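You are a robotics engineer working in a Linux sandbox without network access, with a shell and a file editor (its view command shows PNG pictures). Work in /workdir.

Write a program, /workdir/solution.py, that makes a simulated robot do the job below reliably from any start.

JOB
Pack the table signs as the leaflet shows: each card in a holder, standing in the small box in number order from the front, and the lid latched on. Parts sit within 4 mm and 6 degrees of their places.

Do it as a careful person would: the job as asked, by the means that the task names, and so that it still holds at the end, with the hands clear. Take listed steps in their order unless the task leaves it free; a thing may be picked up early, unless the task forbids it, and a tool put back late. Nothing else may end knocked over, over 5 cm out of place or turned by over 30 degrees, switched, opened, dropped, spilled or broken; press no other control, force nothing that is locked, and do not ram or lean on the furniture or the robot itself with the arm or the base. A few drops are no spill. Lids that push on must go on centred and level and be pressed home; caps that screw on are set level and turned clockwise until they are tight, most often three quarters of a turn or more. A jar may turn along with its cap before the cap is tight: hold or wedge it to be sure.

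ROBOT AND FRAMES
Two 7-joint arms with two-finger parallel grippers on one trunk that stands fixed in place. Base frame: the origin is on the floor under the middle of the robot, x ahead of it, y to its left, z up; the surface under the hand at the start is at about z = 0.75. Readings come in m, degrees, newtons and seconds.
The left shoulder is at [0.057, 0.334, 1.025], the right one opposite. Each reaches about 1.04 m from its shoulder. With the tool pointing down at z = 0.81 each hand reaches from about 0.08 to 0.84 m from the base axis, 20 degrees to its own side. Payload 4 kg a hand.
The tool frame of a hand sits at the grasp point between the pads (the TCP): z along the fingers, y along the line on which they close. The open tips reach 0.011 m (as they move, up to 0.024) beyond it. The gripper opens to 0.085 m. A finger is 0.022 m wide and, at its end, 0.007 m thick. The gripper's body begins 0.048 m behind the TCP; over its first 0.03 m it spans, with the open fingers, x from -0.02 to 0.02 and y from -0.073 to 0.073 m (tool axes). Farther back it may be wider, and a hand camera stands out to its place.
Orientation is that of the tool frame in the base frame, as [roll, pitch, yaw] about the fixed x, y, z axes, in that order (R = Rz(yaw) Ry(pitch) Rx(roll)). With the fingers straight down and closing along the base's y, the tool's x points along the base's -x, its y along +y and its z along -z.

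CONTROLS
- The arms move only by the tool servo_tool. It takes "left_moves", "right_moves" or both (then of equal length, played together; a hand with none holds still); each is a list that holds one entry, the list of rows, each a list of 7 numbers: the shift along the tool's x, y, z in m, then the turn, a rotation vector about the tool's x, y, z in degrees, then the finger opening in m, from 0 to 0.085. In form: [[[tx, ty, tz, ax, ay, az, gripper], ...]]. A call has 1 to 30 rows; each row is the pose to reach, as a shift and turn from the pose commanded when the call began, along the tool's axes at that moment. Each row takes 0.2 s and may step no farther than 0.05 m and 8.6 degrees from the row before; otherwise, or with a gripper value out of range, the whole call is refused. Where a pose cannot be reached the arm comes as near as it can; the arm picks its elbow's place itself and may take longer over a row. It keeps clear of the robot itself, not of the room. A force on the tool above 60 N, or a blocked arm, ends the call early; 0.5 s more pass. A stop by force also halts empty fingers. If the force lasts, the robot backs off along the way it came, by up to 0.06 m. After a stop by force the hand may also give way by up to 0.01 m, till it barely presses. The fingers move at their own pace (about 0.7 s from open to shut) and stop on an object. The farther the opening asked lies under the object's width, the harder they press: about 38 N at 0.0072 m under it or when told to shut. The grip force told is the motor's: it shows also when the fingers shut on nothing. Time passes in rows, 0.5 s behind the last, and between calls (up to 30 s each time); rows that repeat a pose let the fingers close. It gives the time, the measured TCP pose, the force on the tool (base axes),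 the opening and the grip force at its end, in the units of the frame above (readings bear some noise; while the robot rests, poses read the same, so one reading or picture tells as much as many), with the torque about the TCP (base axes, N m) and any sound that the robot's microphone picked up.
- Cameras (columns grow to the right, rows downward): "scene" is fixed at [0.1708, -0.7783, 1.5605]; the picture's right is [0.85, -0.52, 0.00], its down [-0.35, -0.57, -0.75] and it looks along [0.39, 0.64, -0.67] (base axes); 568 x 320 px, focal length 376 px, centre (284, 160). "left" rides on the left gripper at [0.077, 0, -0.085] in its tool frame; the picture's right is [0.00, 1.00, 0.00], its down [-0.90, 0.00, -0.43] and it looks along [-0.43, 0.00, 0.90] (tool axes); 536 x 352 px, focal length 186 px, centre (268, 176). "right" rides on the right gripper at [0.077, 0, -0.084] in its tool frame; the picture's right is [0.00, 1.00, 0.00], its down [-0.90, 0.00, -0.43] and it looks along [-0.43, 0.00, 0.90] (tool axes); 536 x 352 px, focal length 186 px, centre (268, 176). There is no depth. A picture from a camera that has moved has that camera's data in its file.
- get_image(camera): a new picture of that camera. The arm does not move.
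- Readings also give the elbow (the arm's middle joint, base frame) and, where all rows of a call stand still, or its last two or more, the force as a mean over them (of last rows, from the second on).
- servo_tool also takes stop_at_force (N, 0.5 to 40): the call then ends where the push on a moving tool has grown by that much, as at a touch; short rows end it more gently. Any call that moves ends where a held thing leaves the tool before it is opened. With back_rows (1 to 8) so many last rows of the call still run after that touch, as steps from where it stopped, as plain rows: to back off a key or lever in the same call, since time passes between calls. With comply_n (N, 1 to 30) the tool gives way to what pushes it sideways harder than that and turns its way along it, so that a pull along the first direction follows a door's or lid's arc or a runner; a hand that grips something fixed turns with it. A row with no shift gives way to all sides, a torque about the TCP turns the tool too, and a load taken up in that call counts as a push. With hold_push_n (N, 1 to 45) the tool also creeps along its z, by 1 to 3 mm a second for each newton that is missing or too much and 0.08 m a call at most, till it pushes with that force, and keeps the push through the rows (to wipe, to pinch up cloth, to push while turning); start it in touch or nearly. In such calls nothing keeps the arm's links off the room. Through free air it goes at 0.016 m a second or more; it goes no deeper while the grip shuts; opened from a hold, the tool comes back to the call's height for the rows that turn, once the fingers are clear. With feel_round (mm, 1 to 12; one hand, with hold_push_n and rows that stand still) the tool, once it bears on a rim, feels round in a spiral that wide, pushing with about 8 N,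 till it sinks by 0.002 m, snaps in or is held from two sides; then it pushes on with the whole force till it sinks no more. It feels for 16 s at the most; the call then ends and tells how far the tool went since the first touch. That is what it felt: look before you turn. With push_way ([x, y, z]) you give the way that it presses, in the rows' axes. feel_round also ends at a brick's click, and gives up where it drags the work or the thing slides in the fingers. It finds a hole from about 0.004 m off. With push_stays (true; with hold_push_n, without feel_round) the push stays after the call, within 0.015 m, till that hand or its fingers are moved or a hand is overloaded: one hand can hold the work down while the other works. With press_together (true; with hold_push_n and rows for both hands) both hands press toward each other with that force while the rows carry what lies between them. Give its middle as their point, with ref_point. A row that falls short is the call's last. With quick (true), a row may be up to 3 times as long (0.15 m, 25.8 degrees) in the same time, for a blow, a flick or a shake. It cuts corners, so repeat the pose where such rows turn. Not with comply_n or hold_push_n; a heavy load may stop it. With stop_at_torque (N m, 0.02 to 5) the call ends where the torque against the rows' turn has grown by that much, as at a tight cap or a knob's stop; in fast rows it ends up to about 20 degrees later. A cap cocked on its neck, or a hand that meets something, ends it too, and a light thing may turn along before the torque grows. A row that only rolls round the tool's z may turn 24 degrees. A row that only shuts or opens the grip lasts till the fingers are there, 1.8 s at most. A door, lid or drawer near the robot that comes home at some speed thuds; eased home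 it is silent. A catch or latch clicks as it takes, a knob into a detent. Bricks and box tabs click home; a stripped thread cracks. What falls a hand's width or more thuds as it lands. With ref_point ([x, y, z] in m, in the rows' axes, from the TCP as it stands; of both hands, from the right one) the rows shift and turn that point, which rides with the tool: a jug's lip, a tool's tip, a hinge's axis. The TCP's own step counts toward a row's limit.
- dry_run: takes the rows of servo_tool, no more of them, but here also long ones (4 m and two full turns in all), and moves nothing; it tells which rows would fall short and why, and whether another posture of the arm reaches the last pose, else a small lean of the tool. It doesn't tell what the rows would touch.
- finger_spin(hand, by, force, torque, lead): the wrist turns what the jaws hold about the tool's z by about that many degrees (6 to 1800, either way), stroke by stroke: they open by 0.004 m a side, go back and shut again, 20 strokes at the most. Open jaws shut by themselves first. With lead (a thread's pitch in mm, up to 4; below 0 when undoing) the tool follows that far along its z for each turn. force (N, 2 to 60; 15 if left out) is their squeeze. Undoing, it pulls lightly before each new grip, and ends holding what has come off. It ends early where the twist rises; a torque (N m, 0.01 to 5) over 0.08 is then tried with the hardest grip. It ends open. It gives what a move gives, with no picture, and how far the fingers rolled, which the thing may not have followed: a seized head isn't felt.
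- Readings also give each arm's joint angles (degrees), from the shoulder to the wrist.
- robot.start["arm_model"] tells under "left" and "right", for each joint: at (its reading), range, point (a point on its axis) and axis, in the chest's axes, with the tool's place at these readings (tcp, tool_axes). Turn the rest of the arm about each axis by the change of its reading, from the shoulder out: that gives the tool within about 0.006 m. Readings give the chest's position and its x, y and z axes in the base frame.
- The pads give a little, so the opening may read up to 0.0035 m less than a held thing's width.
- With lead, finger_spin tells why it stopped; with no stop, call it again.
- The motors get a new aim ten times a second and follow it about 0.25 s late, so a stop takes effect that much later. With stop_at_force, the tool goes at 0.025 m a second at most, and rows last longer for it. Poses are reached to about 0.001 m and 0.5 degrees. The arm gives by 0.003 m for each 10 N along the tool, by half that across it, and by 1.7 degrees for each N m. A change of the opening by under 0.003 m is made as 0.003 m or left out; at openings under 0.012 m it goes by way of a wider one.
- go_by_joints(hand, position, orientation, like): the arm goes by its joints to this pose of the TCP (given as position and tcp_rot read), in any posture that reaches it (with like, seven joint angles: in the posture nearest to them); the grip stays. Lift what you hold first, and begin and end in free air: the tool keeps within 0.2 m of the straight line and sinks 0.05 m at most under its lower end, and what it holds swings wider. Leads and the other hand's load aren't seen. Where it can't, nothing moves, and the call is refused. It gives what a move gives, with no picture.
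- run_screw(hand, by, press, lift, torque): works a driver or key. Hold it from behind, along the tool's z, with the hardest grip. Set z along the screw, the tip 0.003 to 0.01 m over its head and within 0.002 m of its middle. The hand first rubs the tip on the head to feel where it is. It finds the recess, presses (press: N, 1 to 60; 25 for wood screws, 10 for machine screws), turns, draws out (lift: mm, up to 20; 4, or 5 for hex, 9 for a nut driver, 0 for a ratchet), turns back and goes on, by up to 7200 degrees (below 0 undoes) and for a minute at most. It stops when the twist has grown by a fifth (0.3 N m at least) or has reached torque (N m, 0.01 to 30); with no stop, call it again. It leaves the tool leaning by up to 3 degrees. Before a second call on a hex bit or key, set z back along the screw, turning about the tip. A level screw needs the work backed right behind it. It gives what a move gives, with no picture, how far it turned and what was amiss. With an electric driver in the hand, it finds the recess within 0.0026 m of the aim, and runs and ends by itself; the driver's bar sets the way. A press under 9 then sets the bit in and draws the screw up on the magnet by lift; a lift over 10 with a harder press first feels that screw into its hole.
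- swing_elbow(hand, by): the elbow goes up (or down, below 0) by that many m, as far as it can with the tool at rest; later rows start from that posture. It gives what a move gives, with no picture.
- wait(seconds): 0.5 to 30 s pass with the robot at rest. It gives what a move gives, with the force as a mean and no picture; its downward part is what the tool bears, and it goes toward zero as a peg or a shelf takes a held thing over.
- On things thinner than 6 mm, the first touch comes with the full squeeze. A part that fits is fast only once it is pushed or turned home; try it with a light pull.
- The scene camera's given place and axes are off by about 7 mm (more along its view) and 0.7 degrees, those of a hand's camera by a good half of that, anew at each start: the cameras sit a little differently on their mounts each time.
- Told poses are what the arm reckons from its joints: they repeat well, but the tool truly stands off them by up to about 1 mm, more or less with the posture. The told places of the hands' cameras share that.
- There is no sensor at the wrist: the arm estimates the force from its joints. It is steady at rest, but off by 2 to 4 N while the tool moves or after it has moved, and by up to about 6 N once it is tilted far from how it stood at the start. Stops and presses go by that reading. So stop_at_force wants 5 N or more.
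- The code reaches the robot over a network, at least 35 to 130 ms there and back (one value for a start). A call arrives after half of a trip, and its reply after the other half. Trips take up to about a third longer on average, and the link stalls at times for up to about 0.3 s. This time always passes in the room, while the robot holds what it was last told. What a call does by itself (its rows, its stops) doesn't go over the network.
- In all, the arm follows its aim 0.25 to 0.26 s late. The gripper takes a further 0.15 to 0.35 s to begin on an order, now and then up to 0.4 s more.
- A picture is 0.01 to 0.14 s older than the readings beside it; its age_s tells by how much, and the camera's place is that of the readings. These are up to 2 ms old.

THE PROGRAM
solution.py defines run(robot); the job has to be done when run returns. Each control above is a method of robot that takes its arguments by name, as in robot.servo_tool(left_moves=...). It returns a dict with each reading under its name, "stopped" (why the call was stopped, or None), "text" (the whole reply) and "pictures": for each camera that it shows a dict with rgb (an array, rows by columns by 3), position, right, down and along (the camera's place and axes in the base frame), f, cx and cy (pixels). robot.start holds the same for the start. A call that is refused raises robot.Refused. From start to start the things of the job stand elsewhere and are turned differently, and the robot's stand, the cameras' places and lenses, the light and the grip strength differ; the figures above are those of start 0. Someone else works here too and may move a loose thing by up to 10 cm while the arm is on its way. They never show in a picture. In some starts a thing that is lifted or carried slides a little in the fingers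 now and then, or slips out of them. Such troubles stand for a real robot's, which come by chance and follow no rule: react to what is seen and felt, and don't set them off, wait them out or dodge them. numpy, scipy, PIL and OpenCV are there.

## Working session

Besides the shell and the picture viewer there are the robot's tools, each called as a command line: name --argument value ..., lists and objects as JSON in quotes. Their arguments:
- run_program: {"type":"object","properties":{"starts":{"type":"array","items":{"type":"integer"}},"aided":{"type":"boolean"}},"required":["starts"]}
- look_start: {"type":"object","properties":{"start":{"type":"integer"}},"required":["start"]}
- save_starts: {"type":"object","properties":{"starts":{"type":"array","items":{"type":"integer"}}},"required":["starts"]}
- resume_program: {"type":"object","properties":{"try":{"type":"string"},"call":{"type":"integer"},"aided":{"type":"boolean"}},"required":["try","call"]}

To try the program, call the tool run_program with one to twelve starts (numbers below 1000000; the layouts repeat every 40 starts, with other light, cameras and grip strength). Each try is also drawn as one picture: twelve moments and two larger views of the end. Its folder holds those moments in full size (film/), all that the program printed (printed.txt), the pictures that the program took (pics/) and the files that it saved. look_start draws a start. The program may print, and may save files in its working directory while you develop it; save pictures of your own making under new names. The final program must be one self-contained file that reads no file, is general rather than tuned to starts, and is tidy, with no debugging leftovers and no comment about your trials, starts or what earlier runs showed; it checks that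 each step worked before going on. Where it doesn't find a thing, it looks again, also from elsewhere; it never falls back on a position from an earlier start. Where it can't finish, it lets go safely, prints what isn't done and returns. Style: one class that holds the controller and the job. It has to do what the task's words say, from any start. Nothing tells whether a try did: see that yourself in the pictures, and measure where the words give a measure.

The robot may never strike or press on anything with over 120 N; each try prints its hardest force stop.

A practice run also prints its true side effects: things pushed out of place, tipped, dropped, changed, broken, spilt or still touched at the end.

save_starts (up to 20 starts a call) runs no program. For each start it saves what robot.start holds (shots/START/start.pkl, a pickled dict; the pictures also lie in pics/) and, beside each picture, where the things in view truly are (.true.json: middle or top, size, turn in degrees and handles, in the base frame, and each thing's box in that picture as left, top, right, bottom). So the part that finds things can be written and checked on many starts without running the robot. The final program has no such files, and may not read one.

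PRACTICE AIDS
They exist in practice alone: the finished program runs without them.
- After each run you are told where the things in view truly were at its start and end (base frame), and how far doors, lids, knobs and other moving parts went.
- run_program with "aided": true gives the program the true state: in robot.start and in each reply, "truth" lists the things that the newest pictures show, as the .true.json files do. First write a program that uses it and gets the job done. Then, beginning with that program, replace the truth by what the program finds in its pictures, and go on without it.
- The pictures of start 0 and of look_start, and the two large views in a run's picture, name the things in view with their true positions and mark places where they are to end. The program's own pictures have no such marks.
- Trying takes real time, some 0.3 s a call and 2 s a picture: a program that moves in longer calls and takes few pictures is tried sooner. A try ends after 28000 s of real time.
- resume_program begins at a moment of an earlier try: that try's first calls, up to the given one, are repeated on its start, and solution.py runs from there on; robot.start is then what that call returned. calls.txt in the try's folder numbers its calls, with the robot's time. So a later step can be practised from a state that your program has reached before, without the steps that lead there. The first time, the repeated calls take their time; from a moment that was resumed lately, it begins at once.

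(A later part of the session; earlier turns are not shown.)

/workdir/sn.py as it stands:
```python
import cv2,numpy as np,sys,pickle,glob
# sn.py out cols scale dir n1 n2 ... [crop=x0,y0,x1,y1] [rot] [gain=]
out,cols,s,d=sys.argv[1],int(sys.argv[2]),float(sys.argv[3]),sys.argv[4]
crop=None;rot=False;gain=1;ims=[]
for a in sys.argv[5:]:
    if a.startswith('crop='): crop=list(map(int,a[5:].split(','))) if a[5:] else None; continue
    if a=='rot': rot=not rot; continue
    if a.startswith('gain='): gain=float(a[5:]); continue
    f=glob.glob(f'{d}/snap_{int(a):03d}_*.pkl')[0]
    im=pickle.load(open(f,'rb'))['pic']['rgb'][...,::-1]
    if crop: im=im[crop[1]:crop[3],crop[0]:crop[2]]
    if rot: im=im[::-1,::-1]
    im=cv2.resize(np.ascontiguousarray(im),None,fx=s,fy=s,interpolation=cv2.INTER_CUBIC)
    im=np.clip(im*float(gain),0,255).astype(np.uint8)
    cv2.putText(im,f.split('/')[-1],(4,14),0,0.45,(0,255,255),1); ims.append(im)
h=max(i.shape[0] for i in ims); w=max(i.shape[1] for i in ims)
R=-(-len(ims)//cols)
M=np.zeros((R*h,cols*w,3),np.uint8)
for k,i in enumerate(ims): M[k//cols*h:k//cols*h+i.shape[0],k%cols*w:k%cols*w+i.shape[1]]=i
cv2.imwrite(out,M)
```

View /workdir/v/m.png

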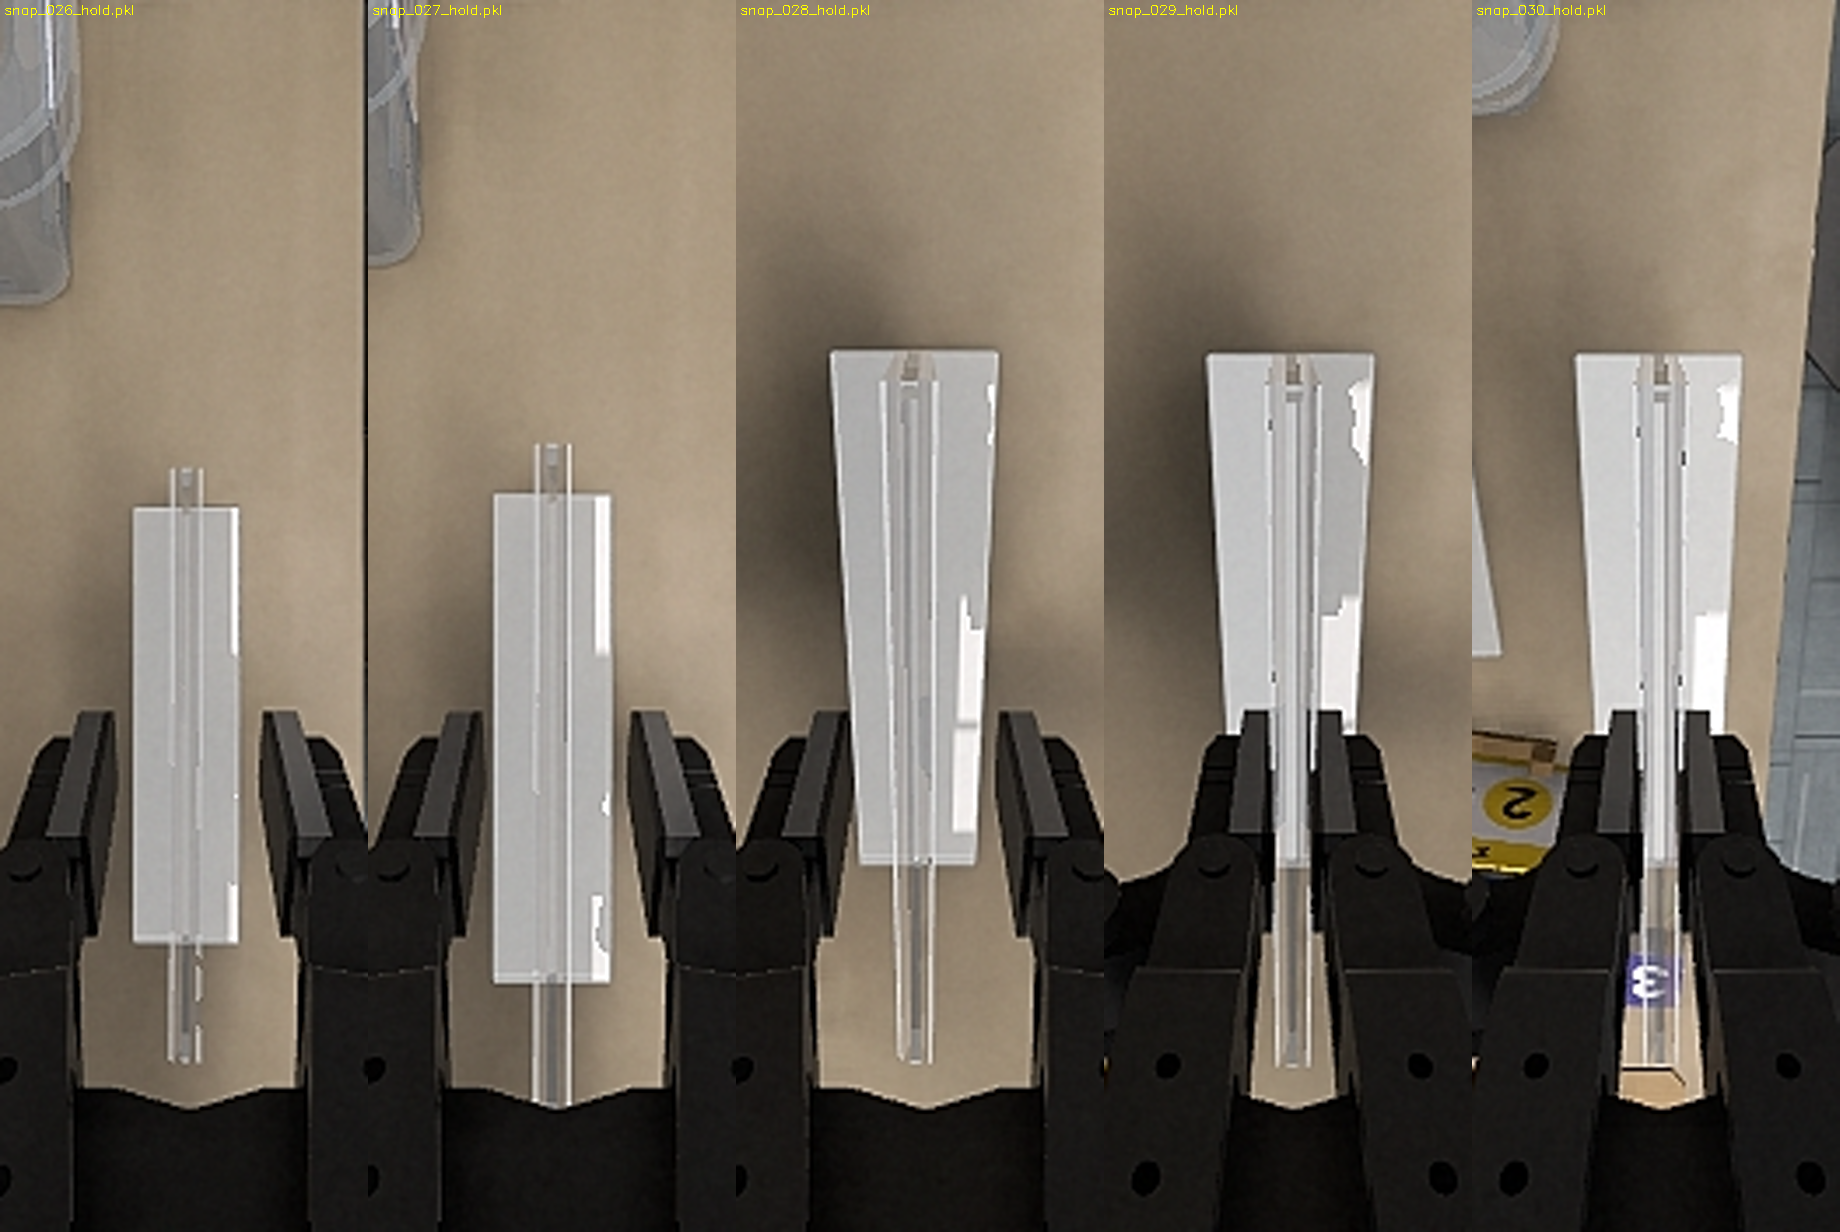

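View /workdir/v/m2.png

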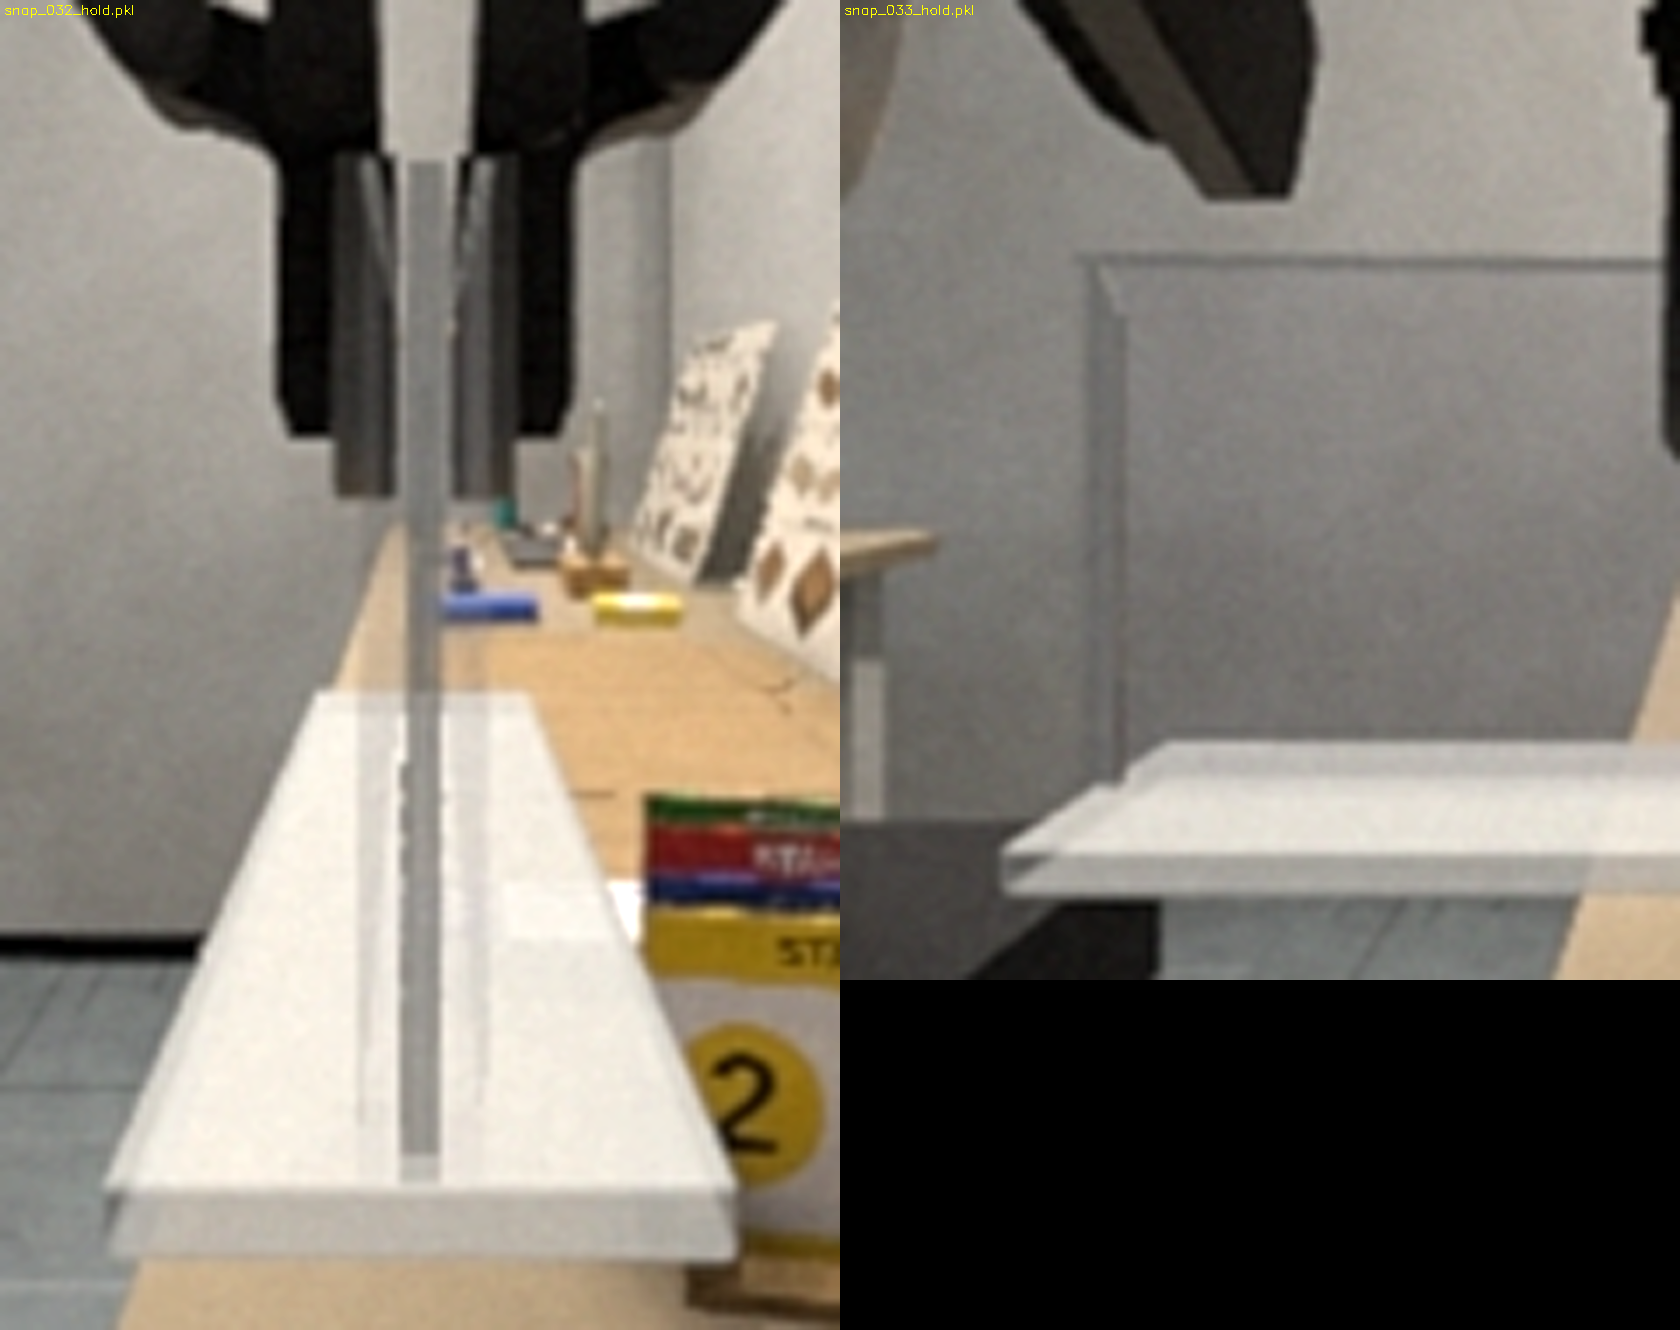

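```bash
cd /workdir; cat > dev/util.py <<'E'
import numpy as np, cv2, pickle, glob
from scipy.spatial.transform import Rotation as Rot
def load(d,n):
    return pickle.load(open(glob.glob(f'{d}/snap_{n:03d}_*.pkl')[0],'rb'))
def toolpose(st,h):
    return np.array(st[h+'_position'],float),Rot.from_euler('xyz',st[h+'_tcp_rot'],degrees=True).as_matrix()
def campose(pic):
    return np.array(pic['position']),np.array([pic['right'],pic['down'],pic['along']]).T
E
cat > dev/t1.py <<'E'
from util import *
np.set_printoptions(precision=5,suppress=True,linewidth=150)
D='../runs/005_start0'
for n in range(1,34):
    s=load(D,n); c,C=campose(s['pic'])
    h=min(('left','right'),key=lambda h:np.linalg.norm(toolpose(s['state'],h)[0]-c))
    p,R=toolpose(s['state'],h)
    print(n,h,R.T@(c-p),Rot.from_matrix(R.T@C).as_euler('xyz',degrees=True),s['pic']['f'],s['state'][h+'_finger_gap'],s['pic']['age_s'])
for k in range(8):
    d=pickle.load(open(f'../shots/{k}/start.pkl','rb'))
    for h in('left','right'):
        p,R=toolpose(d,h);c,C=campose(d['pictures'][h])
        print(k,h,R.T@(c-p),Rot.from_matrix(R.T@C).as_euler('xyz',degrees=True))
print(s['truth'])
E
cd dev; python3 t1.py; cd ..;  python3 sn.py v/m.png 1 3.5 runs/005_start0 gain=2.5 crop=0,190,536,352 16 18 21
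```

```text
1 right [ 0.07752  0.0003  -0.08463] [-25.52865  -0.10009  89.98517] 186.2 0.0853 0.029
2 right [ 0.07732  0.0005  -0.08446] [-25.52527  -0.14145  90.03203] 186.2 0.0853 0.016
3 left [ 0.07735  0.0003  -0.08484] [-25.51952  -0.03517  90.0022 ] 186.2 0.0853 0.049
4 left [ 0.07707  0.00071 -0.0847 ] [-25.4769   -0.10141  90.10068] 186.2 0.0853 0.045
5 left [ 0.0763   0.00075 -0.085  ] [-25.3606   -0.04227  90.10235] 186.2 0.0853 0.031
6 left [ 0.07601  0.00006 -0.0848 ] [-25.38286   0.07527  90.01678] 186.2 0.0853 0.051
7 left [ 0.07625 -0.00029 -0.08487] [-25.4631    0.04977  90.08858] 186.2 0.0853 0.047
8 left [ 0.07681 -0.00073 -0.08503] [-25.48552   0.05618  90.06285] 186.2 0.0853 0.033
9 left [ 0.07729 -0.00076 -0.08453] [-25.59237   0.01013  90.02967] 186.2 0.0853 0.029
10 left [ 0.07644 -0.00074 -0.08494] [-25.52659   0.13795  90.06429] 186.2 0.0853 0.027
11 left [ 0.07659  0.00032 -0.08473] [-25.42137  -0.0372   90.01053] 186.2 0.0853 0.021
12 left [ 0.0763   0.00077 -0.08449] [-25.38087  -0.05185  90.0835 ] 186.2 0.0853 0.04
13 left [ 0.07721  0.00056 -0.08499] [-25.53929  -0.12511  90.01353] 186.2 0.0853 0.024
14 left [ 0.07733  0.00052 -0.08493] [-25.45931  -0.02473  90.03973] 186.2 0.0853 0.021
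15 left [ 0.07697  0.00036 -0.0849 ] [-25.47422  -0.03196  90.08895] 186.2 0.0853 0.041
16 left [ 0.07755  0.00048 -0.08493] [-25.55803  -0.08753  90.06517] 186.2 0.0853 0.021
17 left [ 0.07765  0.00048 -0.08493] [-25.55803  -0.08753  90.06517] 186.2 0.0605 0.051
18 left [ 0.07765  0.00048 -0.08493] [-25.55679  -0.08753  90.06517] 186.2 0.0405 0.033
19 left [ 0.07765  0.00048 -0.08493] [-25.55803  -0.08753  90.06517] 186.2 0.0252 0.019
20 left [ 0.07765  0.00048 -0.08493] [-25.55803  -0.0863   90.07062] 186.2 0.0122 0.029
21 left [ 0.07745  0.00038 -0.08483] [-25.52722  -0.10622  90.03511] 186.2 0.0 0.038
22 right [ 0.07698  0.00061 -0.08441] [-25.41994  -0.07211  89.9818 ] 186.2 0.0853 0.047
23 right [ 0.07712  0.00051 -0.08439] [-25.43146  -0.08444  90.01572] 186.2 0.0853 0.041
24 right [ 0.07712  0.00051 -0.08439] [-25.43146  -0.08672  90.01725] 186.2 0.0853 0.027
25 right [ 0.07704  0.00052 -0.08445] [-25.43146  -0.08672  90.01725] 186.2 0.0853 0.046
26 left [ 0.07656  0.0006  -0.08517] [-25.3694   -0.00215  90.05719] 186.2 0.0303 0.045
27 left [ 0.07654  0.00066 -0.08508] [-25.42166  -0.02675  90.07341] 186.2 0.0303 0.033
28 left [ 0.07626  0.00042 -0.0849 ] [-25.39643  -0.01671  90.077  ] 186.2 0.0303 0.035
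29 left [ 0.07616  0.00042 -0.0852 ] [-25.39122  -0.00916  90.11095] 186.2 0.0071 0.02
30 left [ 0.07606  0.00062 -0.085  ] [-25.40927  -0.04396  90.08595] 186.2 0.0071 0.051
31 right [ 0.07711  0.0005  -0.08435] [-25.41707  -0.08044  90.02154] 186.2 0.0853 0.02
32 right [ 0.07736  0.0001  -0.08404] [-25.48088  -0.02374  90.01366] 186.2 0.0853 0.04
33 right [ 0.07748  0.00041 -0.0839 ] [-25.37442  -0.07664  89.98776] 186.2 0.0853 0.039
0 left [ 0.07735  0.00044 -0.08474] [-25.51434  -0.03906  90.06321]
0 right [ 0.07745 -0.00002 -0.08387] [-25.56081  -0.10938  90.09866]
1 left [ 0.0759  0.0004 -0.085 ] [-25.53749  -0.01067  89.97534]
1 right [ 0.0768  0.0001 -0.0837] [-25.53233   0.01372  89.9663 ]
2 left [ 0.0771 -0.0011 -0.0846] [-25.5094   -0.00533  89.9891 ]
2 right [ 0.07675 -0.00032 -0.08403] [-25.50155  -0.08959  90.00142]
3 left [ 0.0773  0.0004 -0.085 ] [-25.55031  -0.02596  90.04859]
3 right [ 0.07701  0.0005  -0.08417] [-25.46828  -0.0089   90.05261]
4 left [ 0.077   0.0011 -0.0852] [-25.5606    0.05073  90.07898]
4 right [ 0.07725  0.00063 -0.08396] [-25.58211   0.06716  90.08972]
5 left [ 0.07725  0.00019 -0.08504] [-25.43504   0.09561  89.98629]
5 right [ 0.0772 -0.0001 -0.0841] [-25.44784   0.03964  89.96111]
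6 left [ 0.076   0.0006 -0.0849] [-25.4402    0.03243  89.98279]
6 right [ 0.07635  0.0004  -0.08363] [-25.40673   0.06532  89.95475]
7 left [ 0.0764 -0.0003 -0.085 ] [-25.55546   0.12162  90.00523]
7 right [ 0.0765   0.00025 -0.0841 ] [-25.5811    0.06056  90.0448 ]
[{'name': 'small clear box', 'centre': [0.541, -0.086, 0.797], 'size': [0.222, 0.208, 0.095], 'yaw': -88.0, 'tilt': 0, 'foot_top_z': [0.75, 0.845]}, {'name': 'lid with the black handle', 'centre': [0.522, -0.376, 0.769], 'size': [0.206, 0.218, 0.038], 'yaw': 48.0, 'tilt': 0, 'foot_top_z': [0.75, 0.788]}, {'name': 'acrylic sign holder', 'centre': [0.411, 0.06, 0.917], 'size': [0.148, 0.036, 0.062], 'yaw': 0.0, 'tilt': 0, 'foot_top_z': [0.885, 0.948]}, {'name': 'red table card', 'centre': [0.538, 0.329, 0.791], 'size': [0.14, 0.002, 0.07], 'yaw': -10.0, 'tilt': 3, 'foot_top_z': [0.756, 0.826]}, {'name': 'acrylic sign holder', 'centre': [0.51, 0.138, 0.781], 'size': [0.148, 0.036, 0.062], 'yaw': -88.0, 'tilt': 0, 'foot_top_z': [0.75, 0.812]}, {'name': 'yellow table card', 'centre': [0.528, 0.27, 0.791], 'size': [0.14, 0.002, 0.07], 'yaw': -10.0, 'tilt': 3, 'foot_top_z': [0.756, 0.826]}, {'name': 'acrylic sign holder', 'centre': [0.58, 0.132, 0.781], 'size': [0.148, 0.036, 0.062], 'yaw': -93.0, 'tilt': 0, 'foot_top_z': [0.75, 0.812]}, {'name': 'green table card', 'centre': [0.543, 0.359, 0.791], 'size': [0.14, 0.002, 0.07], 'yaw': -10.0, 'tilt': 3, 'foot_top_z': [0.756, 0.826]}, {'name': 'acrylic sign holder', 'centre': [0.701, 0.138, 0.781], 'size': [0.148, 0.036, 0.062], 'yaw': -62.0, 'tilt': 0, 'foot_top_z': [0.75, 0.812]}, {'name': 'blue table card', 'centre': [0.532, 0.296, 0.791], 'size': [0.14, 0.002, 0.07], 'yaw': -10.0, 'tilt': 3, 'foot_top_z': [0.756, 0.826]}, {'name': 'left latch of the small box', 'centre':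 [0.537, 0.027, 0.81], 'handles': [[0.537, 0.025, 0.798]], 'moves': 'turns', 'axis': [-1.0, -0.04, 0.0], 'pivot': [0.537, 0.021, 0.824], 'now': 158.0, 'shut_open': [0.0, 158.0]}, {'name': 'right latch of the small box', 'centre': [0.545, -0.2, 0.81], 'handles': [[0.545, -0.198, 0.798]], 'moves': 'turns', 'axis': [1.0, 0.04, 0.0], 'pivot': [0.545, -0.194, 0.824], 'now': 158.0, 'shut_open': [0.0, 158.0]}, {'name': 'card rack', 'centre': [0.535, 0.312, 0.76], 'size': [0.122, 0.114, 0.02], 'yaw': -10.0, 'tilt': 0, 'foot_top_z': [0.75, 0.77]}, {'name': 'marker pack', 'centre': [0.465, 0.435, 0.759], 'size': [0.135, 0.05, 0.019], 'yaw': -3.0, 'tilt': 0, 'foot_top_z': [0.75, 0.769]}]
```

View /workdir/v/m.png

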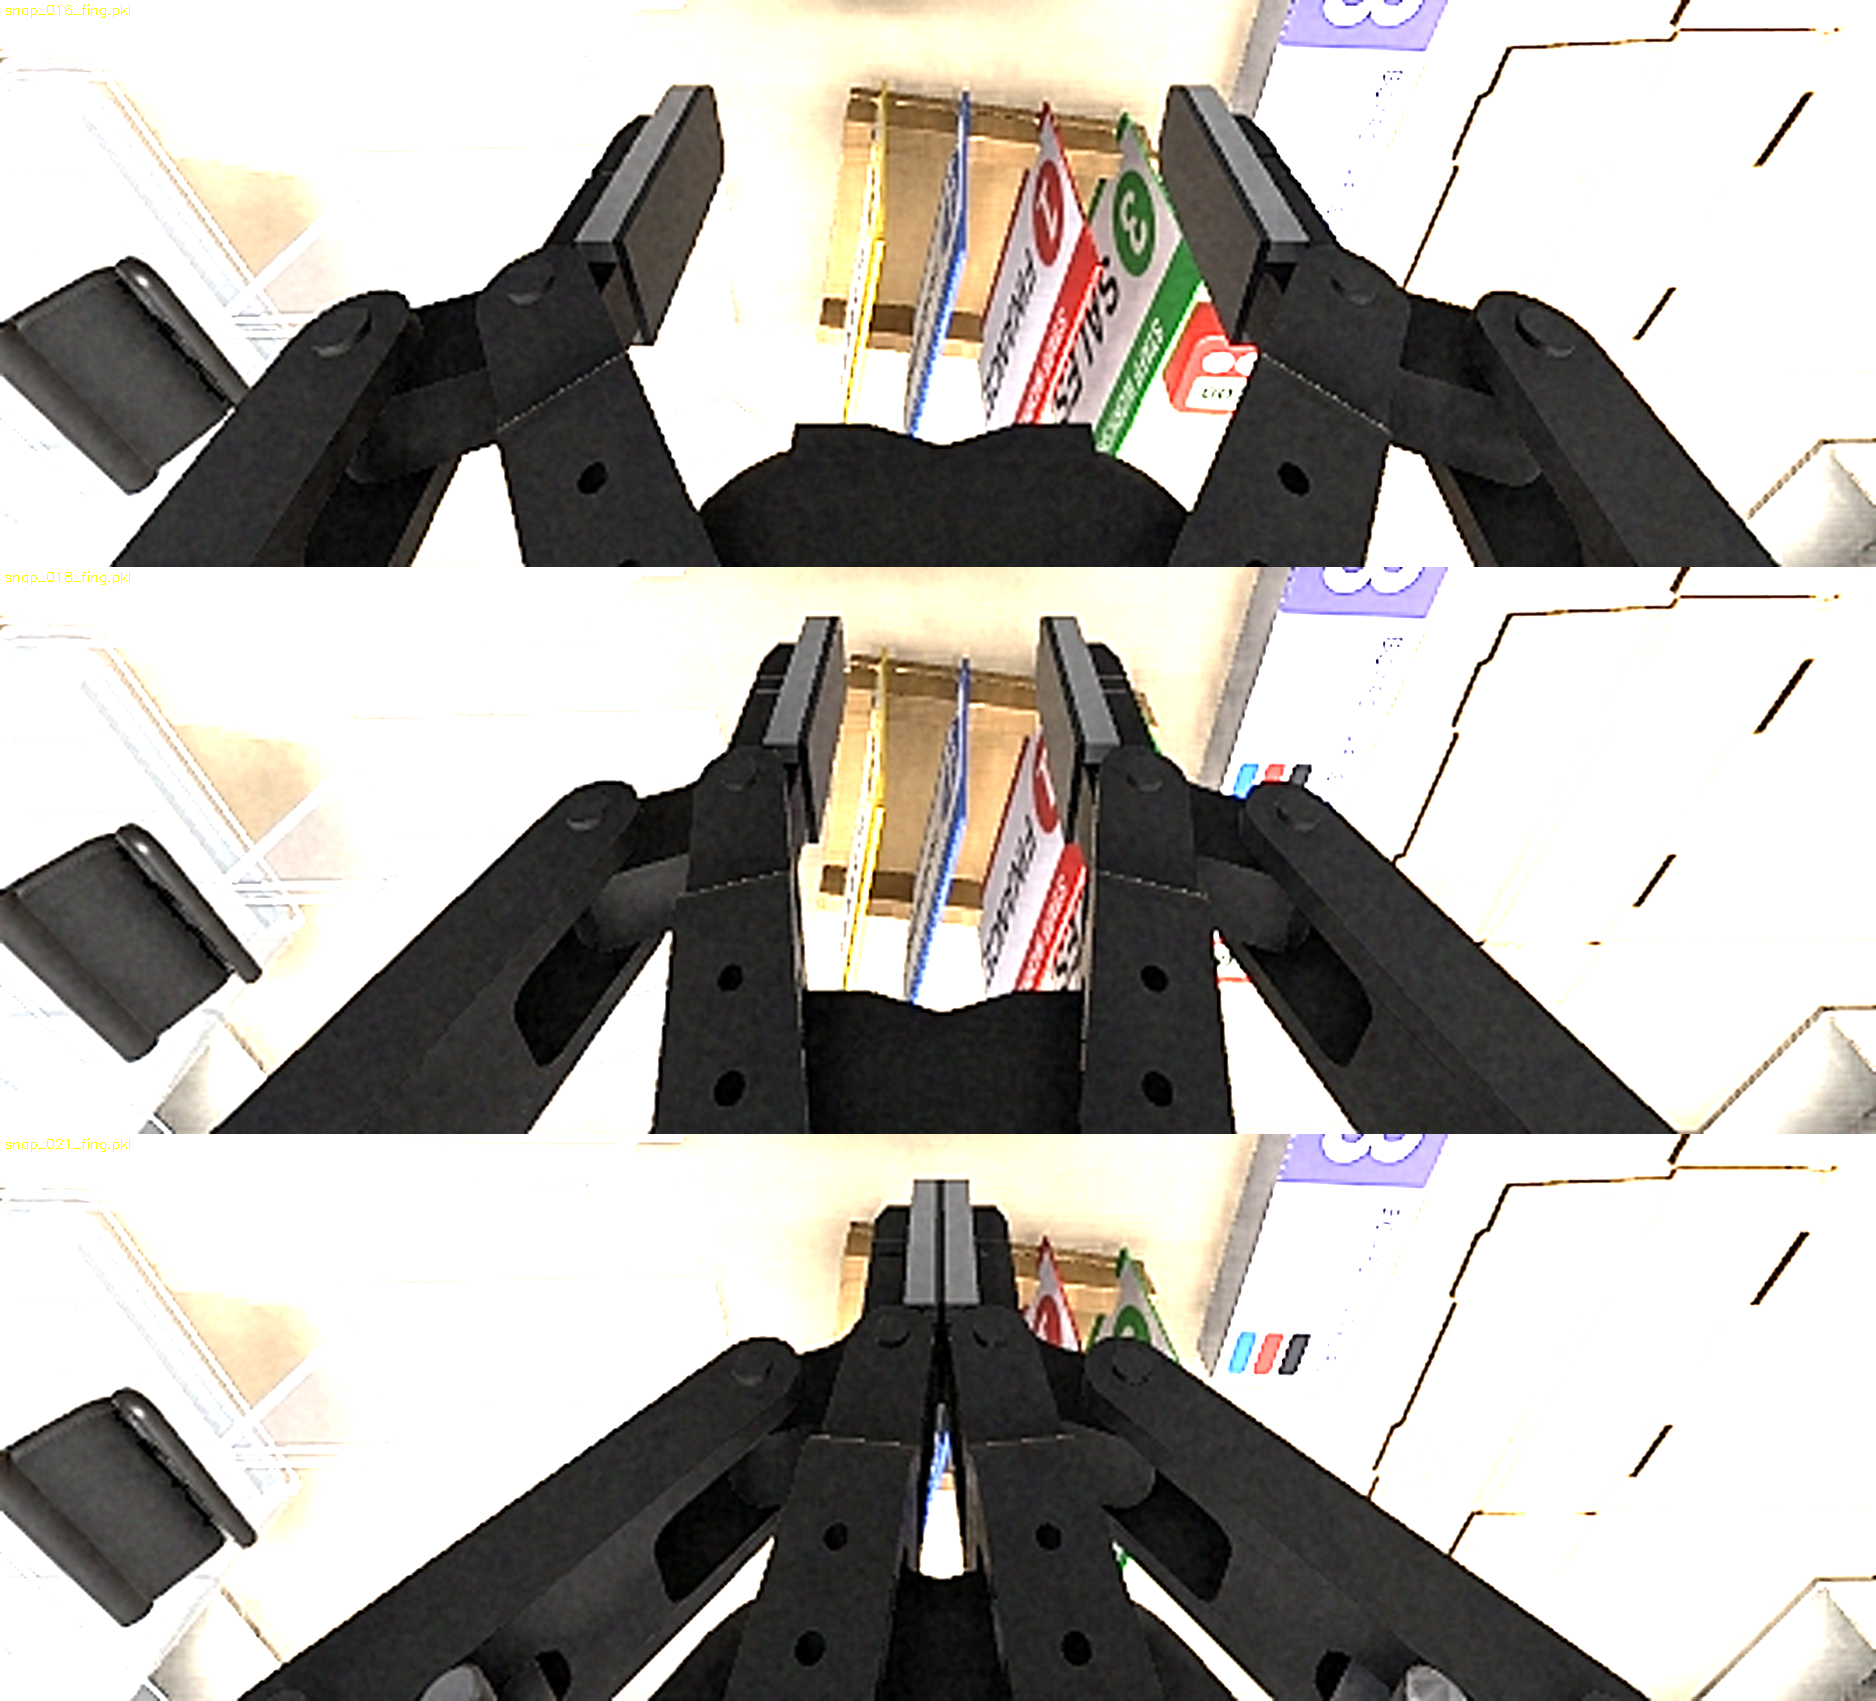

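```bash
cd /workdir/dev; cat > ba.py <<'E'
from util import *
from scipy.optimize import least_squares
import sys
np.set_printoptions(precision=3,suppress=True,linewidth=150)
def run(D,ns,h):
    S=[load(D,n) for n in ns]
    g=np.median([cv2.cvtColor(s['pic']['rgb'],cv2.COLOR_RGB2GRAY) for s in S],0)
    m=(g<60).astype(np.uint8); m[:190]=0
    m=1-cv2.dilate(m,np.ones((15,15),np.uint8))
    sift=cv2.SIFT_create(contrastThreshold=0.015,enable_precise_upscale=True)
    K=[];De=[]
    for s in S:
        k,d=sift.detectAndCompute(cv2.cvtColor(s['pic']['rgb'],cv2.COLOR_RGB2GRAY),m)
        keep=[i for i,q in enumerate(k) if q.size<7]
        K.append(np.array([k[i].pt for i in keep])+0.5);De.append(d[keep])
    cams=[campose(s['pic']) for s in S]
    def ray(i,uv):
        v=np.c_[(uv-[268,176])/186.2,np.ones(len(uv))]@cams[i][1].T
        return v/np.linalg.norm(v,axis=1)[:,None]
    M=[]
    bf=cv2.BFMatcher()
    for i in range(len(S)):
        for j in range(i):
            mm=[a for a,b in bf.knnMatch(De[i],De[j],k=2) if a.distance<0.7*b.distance]
            if not mm: continue
            a=K[i][[x.queryIdx for x in mm]];b=K[j][[x.trainIdx for x in mm]]
            ra,rb=ray(i,a),ray(j,b)
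            pa=cams[i][0]+ra*((0.76-cams[i][0][2])/ra[:,2])[:,None];pb=cams[j][0]+rb*((0.76-cams[j][0][2])/rb[:,2])[:,None]
            ok=(np.linalg.norm(pa-pb,axis=1)<0.04)&(np.linalg.norm(pa-cams[i][0],axis=1)<0.5)
            M+=[(i,j,*x,*y) for x,y in zip(a[ok],b[ok])]
    M=np.array(M);print(len(M),'matches')
    I,J=M[:,0].astype(int),M[:,1].astype(int)
    tools=[toolpose(s['state'],h) for s in S]
    C0=Rot.from_euler('xyz',[-25.5,0,90],degrees=True).as_matrix();c0=np.array([0.0768,0,-0.085 if h=='left' else -0.0841])
    for mode in ('cam','tool','mix'):
        def base(w):
            out=[]
            for (c,C),(p,R) in zip(cams,tools):
                Rc=C@C0.T; pc=c-Rc@c0
                dr=Rot.from_matrix(Rc.T@R).as_rotvec()
                out.append((pc+w*(p-pc),Rc@Rot.from_rotvec(dr*w).as_matrix()))
            return out
        def res(x,full=False):
            w={'cam':0,'tool':1,'mix':x[6]}[mode]
            B=base(w)
            ch=c0+x[:3]/1000;Ch=C0@Rot.from_rotvec(x[3:6],degrees=True).as_matrix()
            cs=np.array([p+R@ch for p,R in B]);Cs=np.array([R@Ch for p,R in B])
            def rr(uv,idx):
                v=np.einsum('nij,nj->ni',Cs[idx],np.c_[(uv-[268,176])/186.2,np.ones(len(uv))]);return v/np.linalg.norm(v,axis=1)[:,None]
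            ra,rb=rr(M[:,2:4],I),rr(M[:,4:6],J)
            n=np.cross(ra,rb);nn=np.linalg.norm(n,axis=1);d=cs[J]-cs[I]
            e=(d*n).sum(1)/nn*1000
            t=(np.cross(d,rb)*n).sum(1)/nn**2
            P=cs[I]+ra*t[:,None]
            if full: return e,P,nn
            return np.r_[e,x[6]*1e-3]
        r=least_squares(res,np.zeros(7),loss='cauchy',f_scale=0.4)
        e,P,nn=res(r.x,True)
        z=P[(np.abs(e)<0.6)&(nn>0.3),2]
        print(mode,r.x,'cost %.1f med|e| %.3f'%(r.cost,np.median(np.abs(e))),'z hist',np.histogram(z,np.arange(0.746,0.775,0.001))[0])
if __name__=='__main__':
    run('../runs/005_start0',list(range(3,16)),'left')
E
python3 ba.py
```

```text
1023 matches
cam [ 6.288 -0.086 -3.818  0.246 -0.125  0.055  0.   ] cost 86.9 med|e| 0.300 z hist [  0   0   1   1   2   3   1   0   0   0   0   2   0   2   0   0   1   1   0   0   2  50 205 196  40   2   2   0   0]
tool [ 6.317 -0.049 -3.662  0.288 -0.163  0.135  0.   ] cost 89.3 med|e| 0.318 z hist [  0   0   1   0   2   3   0   1   0   0   0   0   0   0   0   0   1   1   0   0   6  82 209 165  20   1   0   0   0]
mix [ 6.312 -0.079 -3.756  0.255 -0.136  0.081  0.322] cost 86.2 med|e| 0.291 z hist [  0   0   1   1   2   3   1   0   0   0   0   2   0   2   0   0   1   1   0   0   2  48 224 189  29   2   2   0   0]
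```

```bash
cd /workdir/dev; cat > fing.py <<'E'
from util import *
from scipy.optimize import least_squares
from scipy.ndimage import map_coordinates, gaussian_filter1d
import scipy.sparse as sp
np.set_printoptions(precision=3,suppress=True,linewidth=170)
F=186.2;PP=np.array([267.5,175.5])
C0=Rot.from_euler('xyz',[-25.5,0,90],degrees=True).as_matrix();c0=np.array([0.0768,0,-0.0846])
def cam(x): return c0+x[:3]/1000, C0@Rot.from_rotvec(x[3:6],degrees=True).as_matrix()
def proj(x,P):
    c,C=cam(x);q=(P-c)@C;return PP+F*q[...,:2]/q[...,2:]
xref=np.array([6.3,-0.07,-3.75-0.4,0.26,-0.14,0.08])
def back(px,ax,val):
    uv=np.array([(px[0]+.5)/3.5-.5,(px[1]+.5)/3.5-.5+190]);c,C=cam(xref);d=C@np.r_[(uv-PP)/F,1]
    return c+d*(val-c[ax])/d[ax]
# light side is to the left when walking a->b in the picture (y down)
segs=[((679,86),(704,86),0,0.011),((712,98),(722,150),1,-0.04265),((718,183),(659,335),1,-0.04265),
((549,238),(615,136),0,0.007),((420,306),(470,294),0,0.007),((130,544),(310,322),0,0.0135),((456,467),(416,556),0,-0.0135),
((522,555),(500,450),0,0.0195),((632,360),(692,495),0,0.0195),((803,425),(868,425),2,-0.049),((885,429),(930,444),0,0.015),((795,443),(797,429),0,0.017),((745,473),(785,452),0,0.036),((710,502),(738,478),0,0.031)]
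M0=np.array([[back(a,ax,v),back(b,ax,v)] for a,b,ax,v in segs])
print(M0.reshape(-1,6)*1000)
NS=8
T=(np.arange(NS)+.5)/NS
def both(M): return np.concatenate([M,M[:,::-1]*[1,-1,1]])
def measure(g,x,M,reach):
    A=both(M);P=A[:,None,0]+T[None,:,None]*(A[:,None,1]-A[:,None,0])
    uv=proj(x,P);e=proj(x,A);d=e[:,1]-e[:,0];L=np.linalg.norm(d,axis=1);d/=L[:,None];n=np.c_[d[:,1],-d[:,0]]
    s=np.arange(-reach-2,reach+2.01,0.25)
    pr=0
    for k in (-1/3,0,1/3):
        Q=uv[:,:,None]+(d*L[:,None]*k/NS)[:,None,None]+s[:,None]*n[:,None,None]
        pr=pr+map_coordinates(g,[Q[...,1],Q[...,0]],order=1,mode='nearest')/3
    gr=gaussian_filter1d(pr,2.5,axis=-1,order=1)*4
    ins=(Q[...,1].max(-1)<351)
    lo=pr[...,np.clip(np.arange(len(s))-8,0,None)]
    sc=gr/(np.maximum(lo,15)+10);sc[...,:8]=0;sc[...,-8:]=0
    k=sc.argmax(-1)
    i,j=np.indices(k.shape)
    for _ in range(4):
        k=np.clip(k,2,len(s)-3);k=k+(gr[i,j,k+1]>gr[i,j,k])-(gr[i,j,k-1]>gr[i,j,k]).astype(int)
    a,b,c=gr[i,j,k-1],gr[i,j,k],gr[i,j,k+1]
    off=s[k]+0.25*np.clip(0.5*(a-c)/np.minimum(a-2*b+c,-1e-6),-1,1)
    ok=ins&(b>8)
    return uv+off[...,None]*n[:,None],ok
def resid(x,M,obs):
    e=proj(x,both(M));d=e[:,1]-e[:,0];d/=np.linalg.norm(d,axis=1)[:,None];n=np.c_[d[:,1],-d[:,0]]
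    return ((obs-e[:,None,0])*n[:,None]).sum(-1)-x[6]
def fit(g,M,x=None,reaches=(22,10,4,2)):
    x=np.zeros(7) if x is None else x
    for r in reaches:
        obs,ok=measure(g,x,M,r)
        x=least_squares(lambda x:np.r_[resid(x,M,obs)[ok],x/[4,4,4,.5,.5,.5,.3]*0.02*r],x,loss='cauchy',f_scale=0.1*r).x
    return x,obs,ok
if __name__=='__main__':
    G=[cv2.cvtColor(load('../runs/005_start0',16)['pic']['rgb'],cv2.COLOR_RGB2GRAY).astype(float)]
    for k in range(40):
        d=pickle.load(open(f'../shots/{k}/start.pkl','rb'))
        G+=[cv2.cvtColor(d['pictures'][h]['rgb'],cv2.COLOR_RGB2GRAY).astype(float) for h in('left','right')]
    M=M0.copy();X=[None]*len(G);X[0]=np.r_[xref,0]
    for it in range(3):
        O=[fit(g,M,X[i],(22,10,5,3) if it==0 and i else (4,2)) for i,g in enumerate(G)]
        X=np.array([o[0] for o in O]);N=len(G)
        rms=np.array([np.median(np.abs(resid(o[0],M,o[1])[o[2]])) for o in O]);print('med',np.sort(rms)[[0,N//2,-5,-3,-2,-1]])
        def res(v):
            Mm=M0+v[7*N:].reshape(M0.shape)/1000;Xs=v[:7*N].reshape(N,7)
            r=[(resid(Xs[i],Mm,O[i][1])*O[i][2]).ravel() for i in range(N)]
            dM=v[7*N:].reshape(M0.shape)
            ex=np.r_[(Xs[0,:6]-xref)*[3,3,3,20,3,3]*.3,(Mm[1:3,:,1].ravel()+0.04265)*1000*3,dM.ravel()*0.01]
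            return np.r_[np.concatenate(r),(Xs/[4,4,4,.4,.4,.4,.2]*0.1).ravel(),ex]
        v=np.r_[X.ravel(),((M-M0)*1000).ravel()];n1=len(M0)*2*NS
        S=sp.lil_matrix((len(res(v)),len(v)),dtype=int)
        for i in range(N):
            S[i*n1:(i+1)*n1,7*i:7*i+7]=1;S[N*n1+7*i:N*n1+7*i+7,7*i:7*i+7]=1
        S[:N*n1,7*N:]=1;S[N*n1+7*N:,7*N:]=1;S[N*n1+7*N:,:7]=1
        from scipy.optimize._numdiff import approx_derivative,group_columns
        S=S.tocsr();gr=group_columns(S)
        for k in range(8):
            r=res(v);J=approx_derivative(res,v,method='2-point',sparsity=(S,gr))
            w=np.ones(len(r));w[:N*n1]=1/(1+(r[:N*n1]/0.2)**2)
            H=(J.T@sp.diags(w)@J).toarray();v=v-np.linalg.solve(H+1e-6*np.eye(len(v)),J.T@(w*r))
        X=v[:7*N].reshape(N,7);M=M0+v[7*N:].reshape(M0.shape)/1000
        print(X[:3],'\nmean L',X[1::2].mean(0),'R',X[2::2].mean(0),'sd',X.std(0))
    print(M.reshape(-1,6)*1000)
    R=np.array([np.where(O[i][2],resid(X[i],M,O[i][1]),np.nan) for i in range(N)])
    print(np.nanmedian(np.abs(R),axis=(0,2)))
    print(np.abs(X).max(0))
    pickle.dump((M,X),open('fing.pkl','wb'))
E
time python3 fing.py
```

```text
[[ 11.    -47.002   7.049  11.    -42.488   7.042]
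 [  6.146 -42.65    9.829  -6.587 -42.65    9.99 ]
 [-10.686 -42.65    5.478 -11.738 -42.65  -24.253]
 [  7.    -55.403 -22.68    7.    -55.545  -1.545]
 [  7.    -66.163 -33.155   7.    -60.893 -31.465]
 [ 13.5   -69.418 -60.057  13.5   -71.617 -39.879]
 [-13.5   -62.89  -40.907 -13.5   -61.465 -50.028]
 [ 19.5   -32.339 -63.19   19.5   -38.455 -55.952]
 [ 19.5   -30.286 -48.054  19.5   -20.546 -59.264]
 [ 10.492 -14.119 -49.     10.496  -7.44  -49.   ]
 [ 15.     -5.318 -51.819  15.     -0.99  -53.11 ]
 [ 17.    -13.306 -54.08   17.    -13.354 -52.906]
 [ 36.    -12.304 -65.744  36.    -10.041 -64.568]
 [ 31.    -15.499 -64.993  31.    -14.006 -63.602]]
med [0.166 0.309 0.597 0.722 0.817 1.531]
[[ 6.291 -0.315 -4.132  0.248 -0.116  0.03   0.158]
 [ 6.3   -0.306 -4.062  0.205 -0.135  0.027  0.149]
 [-1.556 -0.212 -5.584 -0.351 -0.27  -0.194 -0.101]] 
mean L [ 0.587 -0.307 -0.402  0.036 -0.021  0.014 -0.004] R [-0.082 -0.291 -0.23   0.135  0.149 -0.041 -0.019] sd [3.567 2.597 3.947 0.41  0.608 0.252 0.159]
med [0.057 0.074 0.099 0.104 0.106 0.981]
[[ 6.289 -0.297 -4.132  0.246 -0.13   0.028  0.158]
 [ 6.281 -0.292 -4.088  0.221 -0.143  0.029  0.158]
 [-1.602 -0.239 -5.631 -0.315 -0.251 -0.187 -0.098]] 
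mean L [ 0.56  -0.25  -0.429  0.055 -0.047  0.022  0.001] R [-0.107 -0.336 -0.249  0.147  0.179 -0.038 -0.009] sd [3.569 2.572 3.945 0.384 0.648 0.239 0.167]
med [0.058 0.081 0.106 0.108 0.121 0.87 ]
[[ 6.284 -0.321 -4.131  0.248 -0.112  0.032  0.166]
 [ 6.298 -0.307 -4.058  0.199 -0.132  0.03   0.158]
 [-1.56  -0.189 -5.577 -0.363 -0.28  -0.19  -0.092]] 
mean L [ 0.581 -0.266 -0.393  0.024 -0.037  0.024  0.001] R [-0.102 -0.332 -0.235  0.136  0.171 -0.044 -0.01 ] sd [3.563 2.602 3.953 0.406 0.692 0.247 0.161]
[[  9.894 -47.29    8.849   9.358 -42.851   9.337]
 [  6.405 -42.658  10.846  -6.32  -42.66   10.837]
 [-10.893 -42.623   2.806 -11.01  -42.655 -23.827]
 [  6.688 -56.033 -22.686   6.647 -55.985  -1.561]
 [  6.708 -66.222 -32.968   6.622 -61.069 -30.992]
 [ 12.    -71.188 -60.263  11.701 -74.028 -40.2  ]
 [-11.874 -61.948 -40.807 -11.974 -60.79  -49.976]
 [ 16.91  -32.733 -63.522  16.92  -38.876 -56.308]
 [ 16.373 -30.33  -48.138  16.645 -20.688 -59.413]
 [  9.62  -14.139 -48.315   9.661  -7.431 -48.361]
 [  9.613  -4.433 -49.269   9.703  -0.106 -50.454]
 [ 10.4   -15.25  -55.136  10.277 -15.27  -53.937]
 [ 35.281  -8.046 -58.001  34.009  -8.698 -57.902]
 [ 37.781  -8.576 -59.71   36.854  -7.845 -59.184]]
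[0.098 0.072 0.05  0.066 0.059 0.056 0.061 0.051 0.064 0.09  0.078 0.094 4.627 1.07  0.111 0.09  0.046 0.063 0.067 0.043 0.047 0.049 0.061 0.091 0.064 0.074 5.091 1.132]
[ 7.486  6.671 10.144  2.85   5.889  0.769  0.616]
real	0m19.484s
user	0m18.665s
sys	0m0.549s
```

```bash
cd /workdir/dev; python3 - <<'E'
import re
s=open('fing.py').read()
s=s.replace(",((745,473),(785,452),0,0.036),((710,502),(738,478),0,0.031)]","]").replace("((885,429),(930,444),0,0.015),((795,443),(797,429),0,0.017)","((885,429),(924,442),0,0.0097),((795,443),(797,429),0,0.0104)").replace("0,0.011),((712","0,0.0097),((712").replace("0.0135","0.012").replace("0.0195","0.0167")
s=s.replace("def fit(g,M,x=None,reaches=(22,10,4,2)):\n    x=np.zeros(7) if x is None else x","""def coarse(g,M):
    L=cv2.GaussianBlur(np.log(np.minimum(g,110)+15),(0,0),2.0);gy,gx=np.gradient(L)
    A=both(M);T3=np.array([.15,.5,.85]);P=A[:,None,0]+T3[None,:,None]*(A[:,None,1]-A[:,None,0])
    e=proj(np.zeros(7),A);d=e[:,1]-e[:,0];d/=np.linalg.norm(d,axis=1)[:,None];n=np.c_[d[:,1],-d[:,0]]
    a=np.arange(-13,13.1,1.0);Gd=np.stack(np.meshgrid(a,a,a),-1).reshape(-1,3)
    uv=proj(np.zeros(7),P[None]-Gd[:,None,None]/1000)
    u=np.clip(np.rint(uv[...,0]).astype(int),0,535);v=np.clip(np.rint(uv[...,1]).astype(int),0,351)
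    sc=((gx[v,u]*n[:,0,None]+gy[v,u]*n[:,1,None])*(uv[...,1]<351)).sum((1,2))
    return np.r_[Gd[sc.argmax()],0,0,0,0]
def fit(g,M,x=None,reaches=(22,10,4,2)):
    x=coarse(g,M) if x is None else x""").replace("(22,10,5,3) if","(5,3,2) if")
open('fing.py','w').write(s)
E
time python3 fing.py | tail -32
```

```text
 [ 10.492 -14.119 -49.     10.496  -7.44  -49.   ]
 [  9.7    -5.727 -48.944   9.7    -1.673 -50.154]
 [ 10.4   -14.627 -50.618  10.4   -14.68  -49.327]]
med [0.166 0.236 0.301 0.317 0.318 0.324]
[[ 6.28  -0.307 -4.131  0.251 -0.119  0.031  0.169]
 [ 6.284 -0.302 -4.068  0.212 -0.137  0.028  0.163]
 [-1.581 -0.206 -5.598 -0.34  -0.273 -0.192 -0.09 ]] 
mean L [ 0.564 -0.269 -0.416  0.047 -0.035  0.023  0.014] R [-0.063 -0.053 -0.075  0.071  0.029 -0.025 -0.014] sd [3.527 2.557 4.071 0.262 0.233 0.233 0.146]
med [0.049 0.066 0.085 0.086 0.088 0.091]
[[ 6.28  -0.317 -4.132  0.251 -0.114  0.038  0.166]
 [ 6.29  -0.307 -4.072  0.214 -0.132  0.032  0.164]
 [-1.59  -0.227 -5.602 -0.336 -0.261 -0.194 -0.097]] 
mean L [ 0.558 -0.267 -0.418  0.051 -0.036  0.024  0.01 ] R [-0.069 -0.061 -0.075  0.073  0.034 -0.026 -0.02 ] sd [3.53  2.555 4.07  0.263 0.233 0.233 0.146]
med [0.049 0.066 0.086 0.087 0.088 0.09 ]
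[[ 6.28  -0.318 -4.132  0.252 -0.113  0.037  0.166]
 [ 6.293 -0.309 -4.061  0.206 -0.131  0.032  0.157]
 [-1.59  -0.22  -5.599 -0.337 -0.264 -0.193 -0.097]] 
mean L [ 0.561 -0.268 -0.408  0.043 -0.036  0.024  0.005] R [-0.067 -0.058 -0.066  0.067  0.031 -0.026 -0.022] sd [3.53  2.556 4.073 0.262 0.233 0.233 0.146]
[[ 10.139 -47.754   8.577   9.588 -43.307   9.024]
 [  6.578 -42.655  10.843  -5.278 -42.666  10.856]
 [-10.876 -42.616  -0.136 -11.014 -42.658 -22.856]
 [  6.698 -56.022 -22.708   6.726 -55.922  -1.529]
 [  6.785 -66.214 -33.045   6.704 -61.029 -31.064]
 [ 11.982 -71.31  -59.494  11.601 -74.243 -39.019]
 [-11.986 -61.897 -41.663 -11.918 -60.664 -50.657]
 [ 16.992 -33.873 -62.155  16.817 -40.301 -54.651]
 [ 16.423 -31.814 -46.401  16.648 -21.73  -58.191]
 [  9.683 -14.07  -48.343   9.706  -7.517 -48.39 ]
 [  9.73   -5.78  -48.957   9.695  -1.651 -50.052]
 [  9.724 -15.366 -50.511   9.9   -15.32  -49.278]]
[0.095 0.069 0.05  0.065 0.056 0.062 0.06  0.055 0.067 0.091 0.075 0.083 0.104 0.088 0.045 0.059 0.064 0.06  0.047 0.046 0.059 0.09  0.054 0.065]
[ 7.143  6.25  10.112  0.739  0.697  0.67   0.389]
real	0m21.768s
user	0m20.333s
sys	0m1.513s
```

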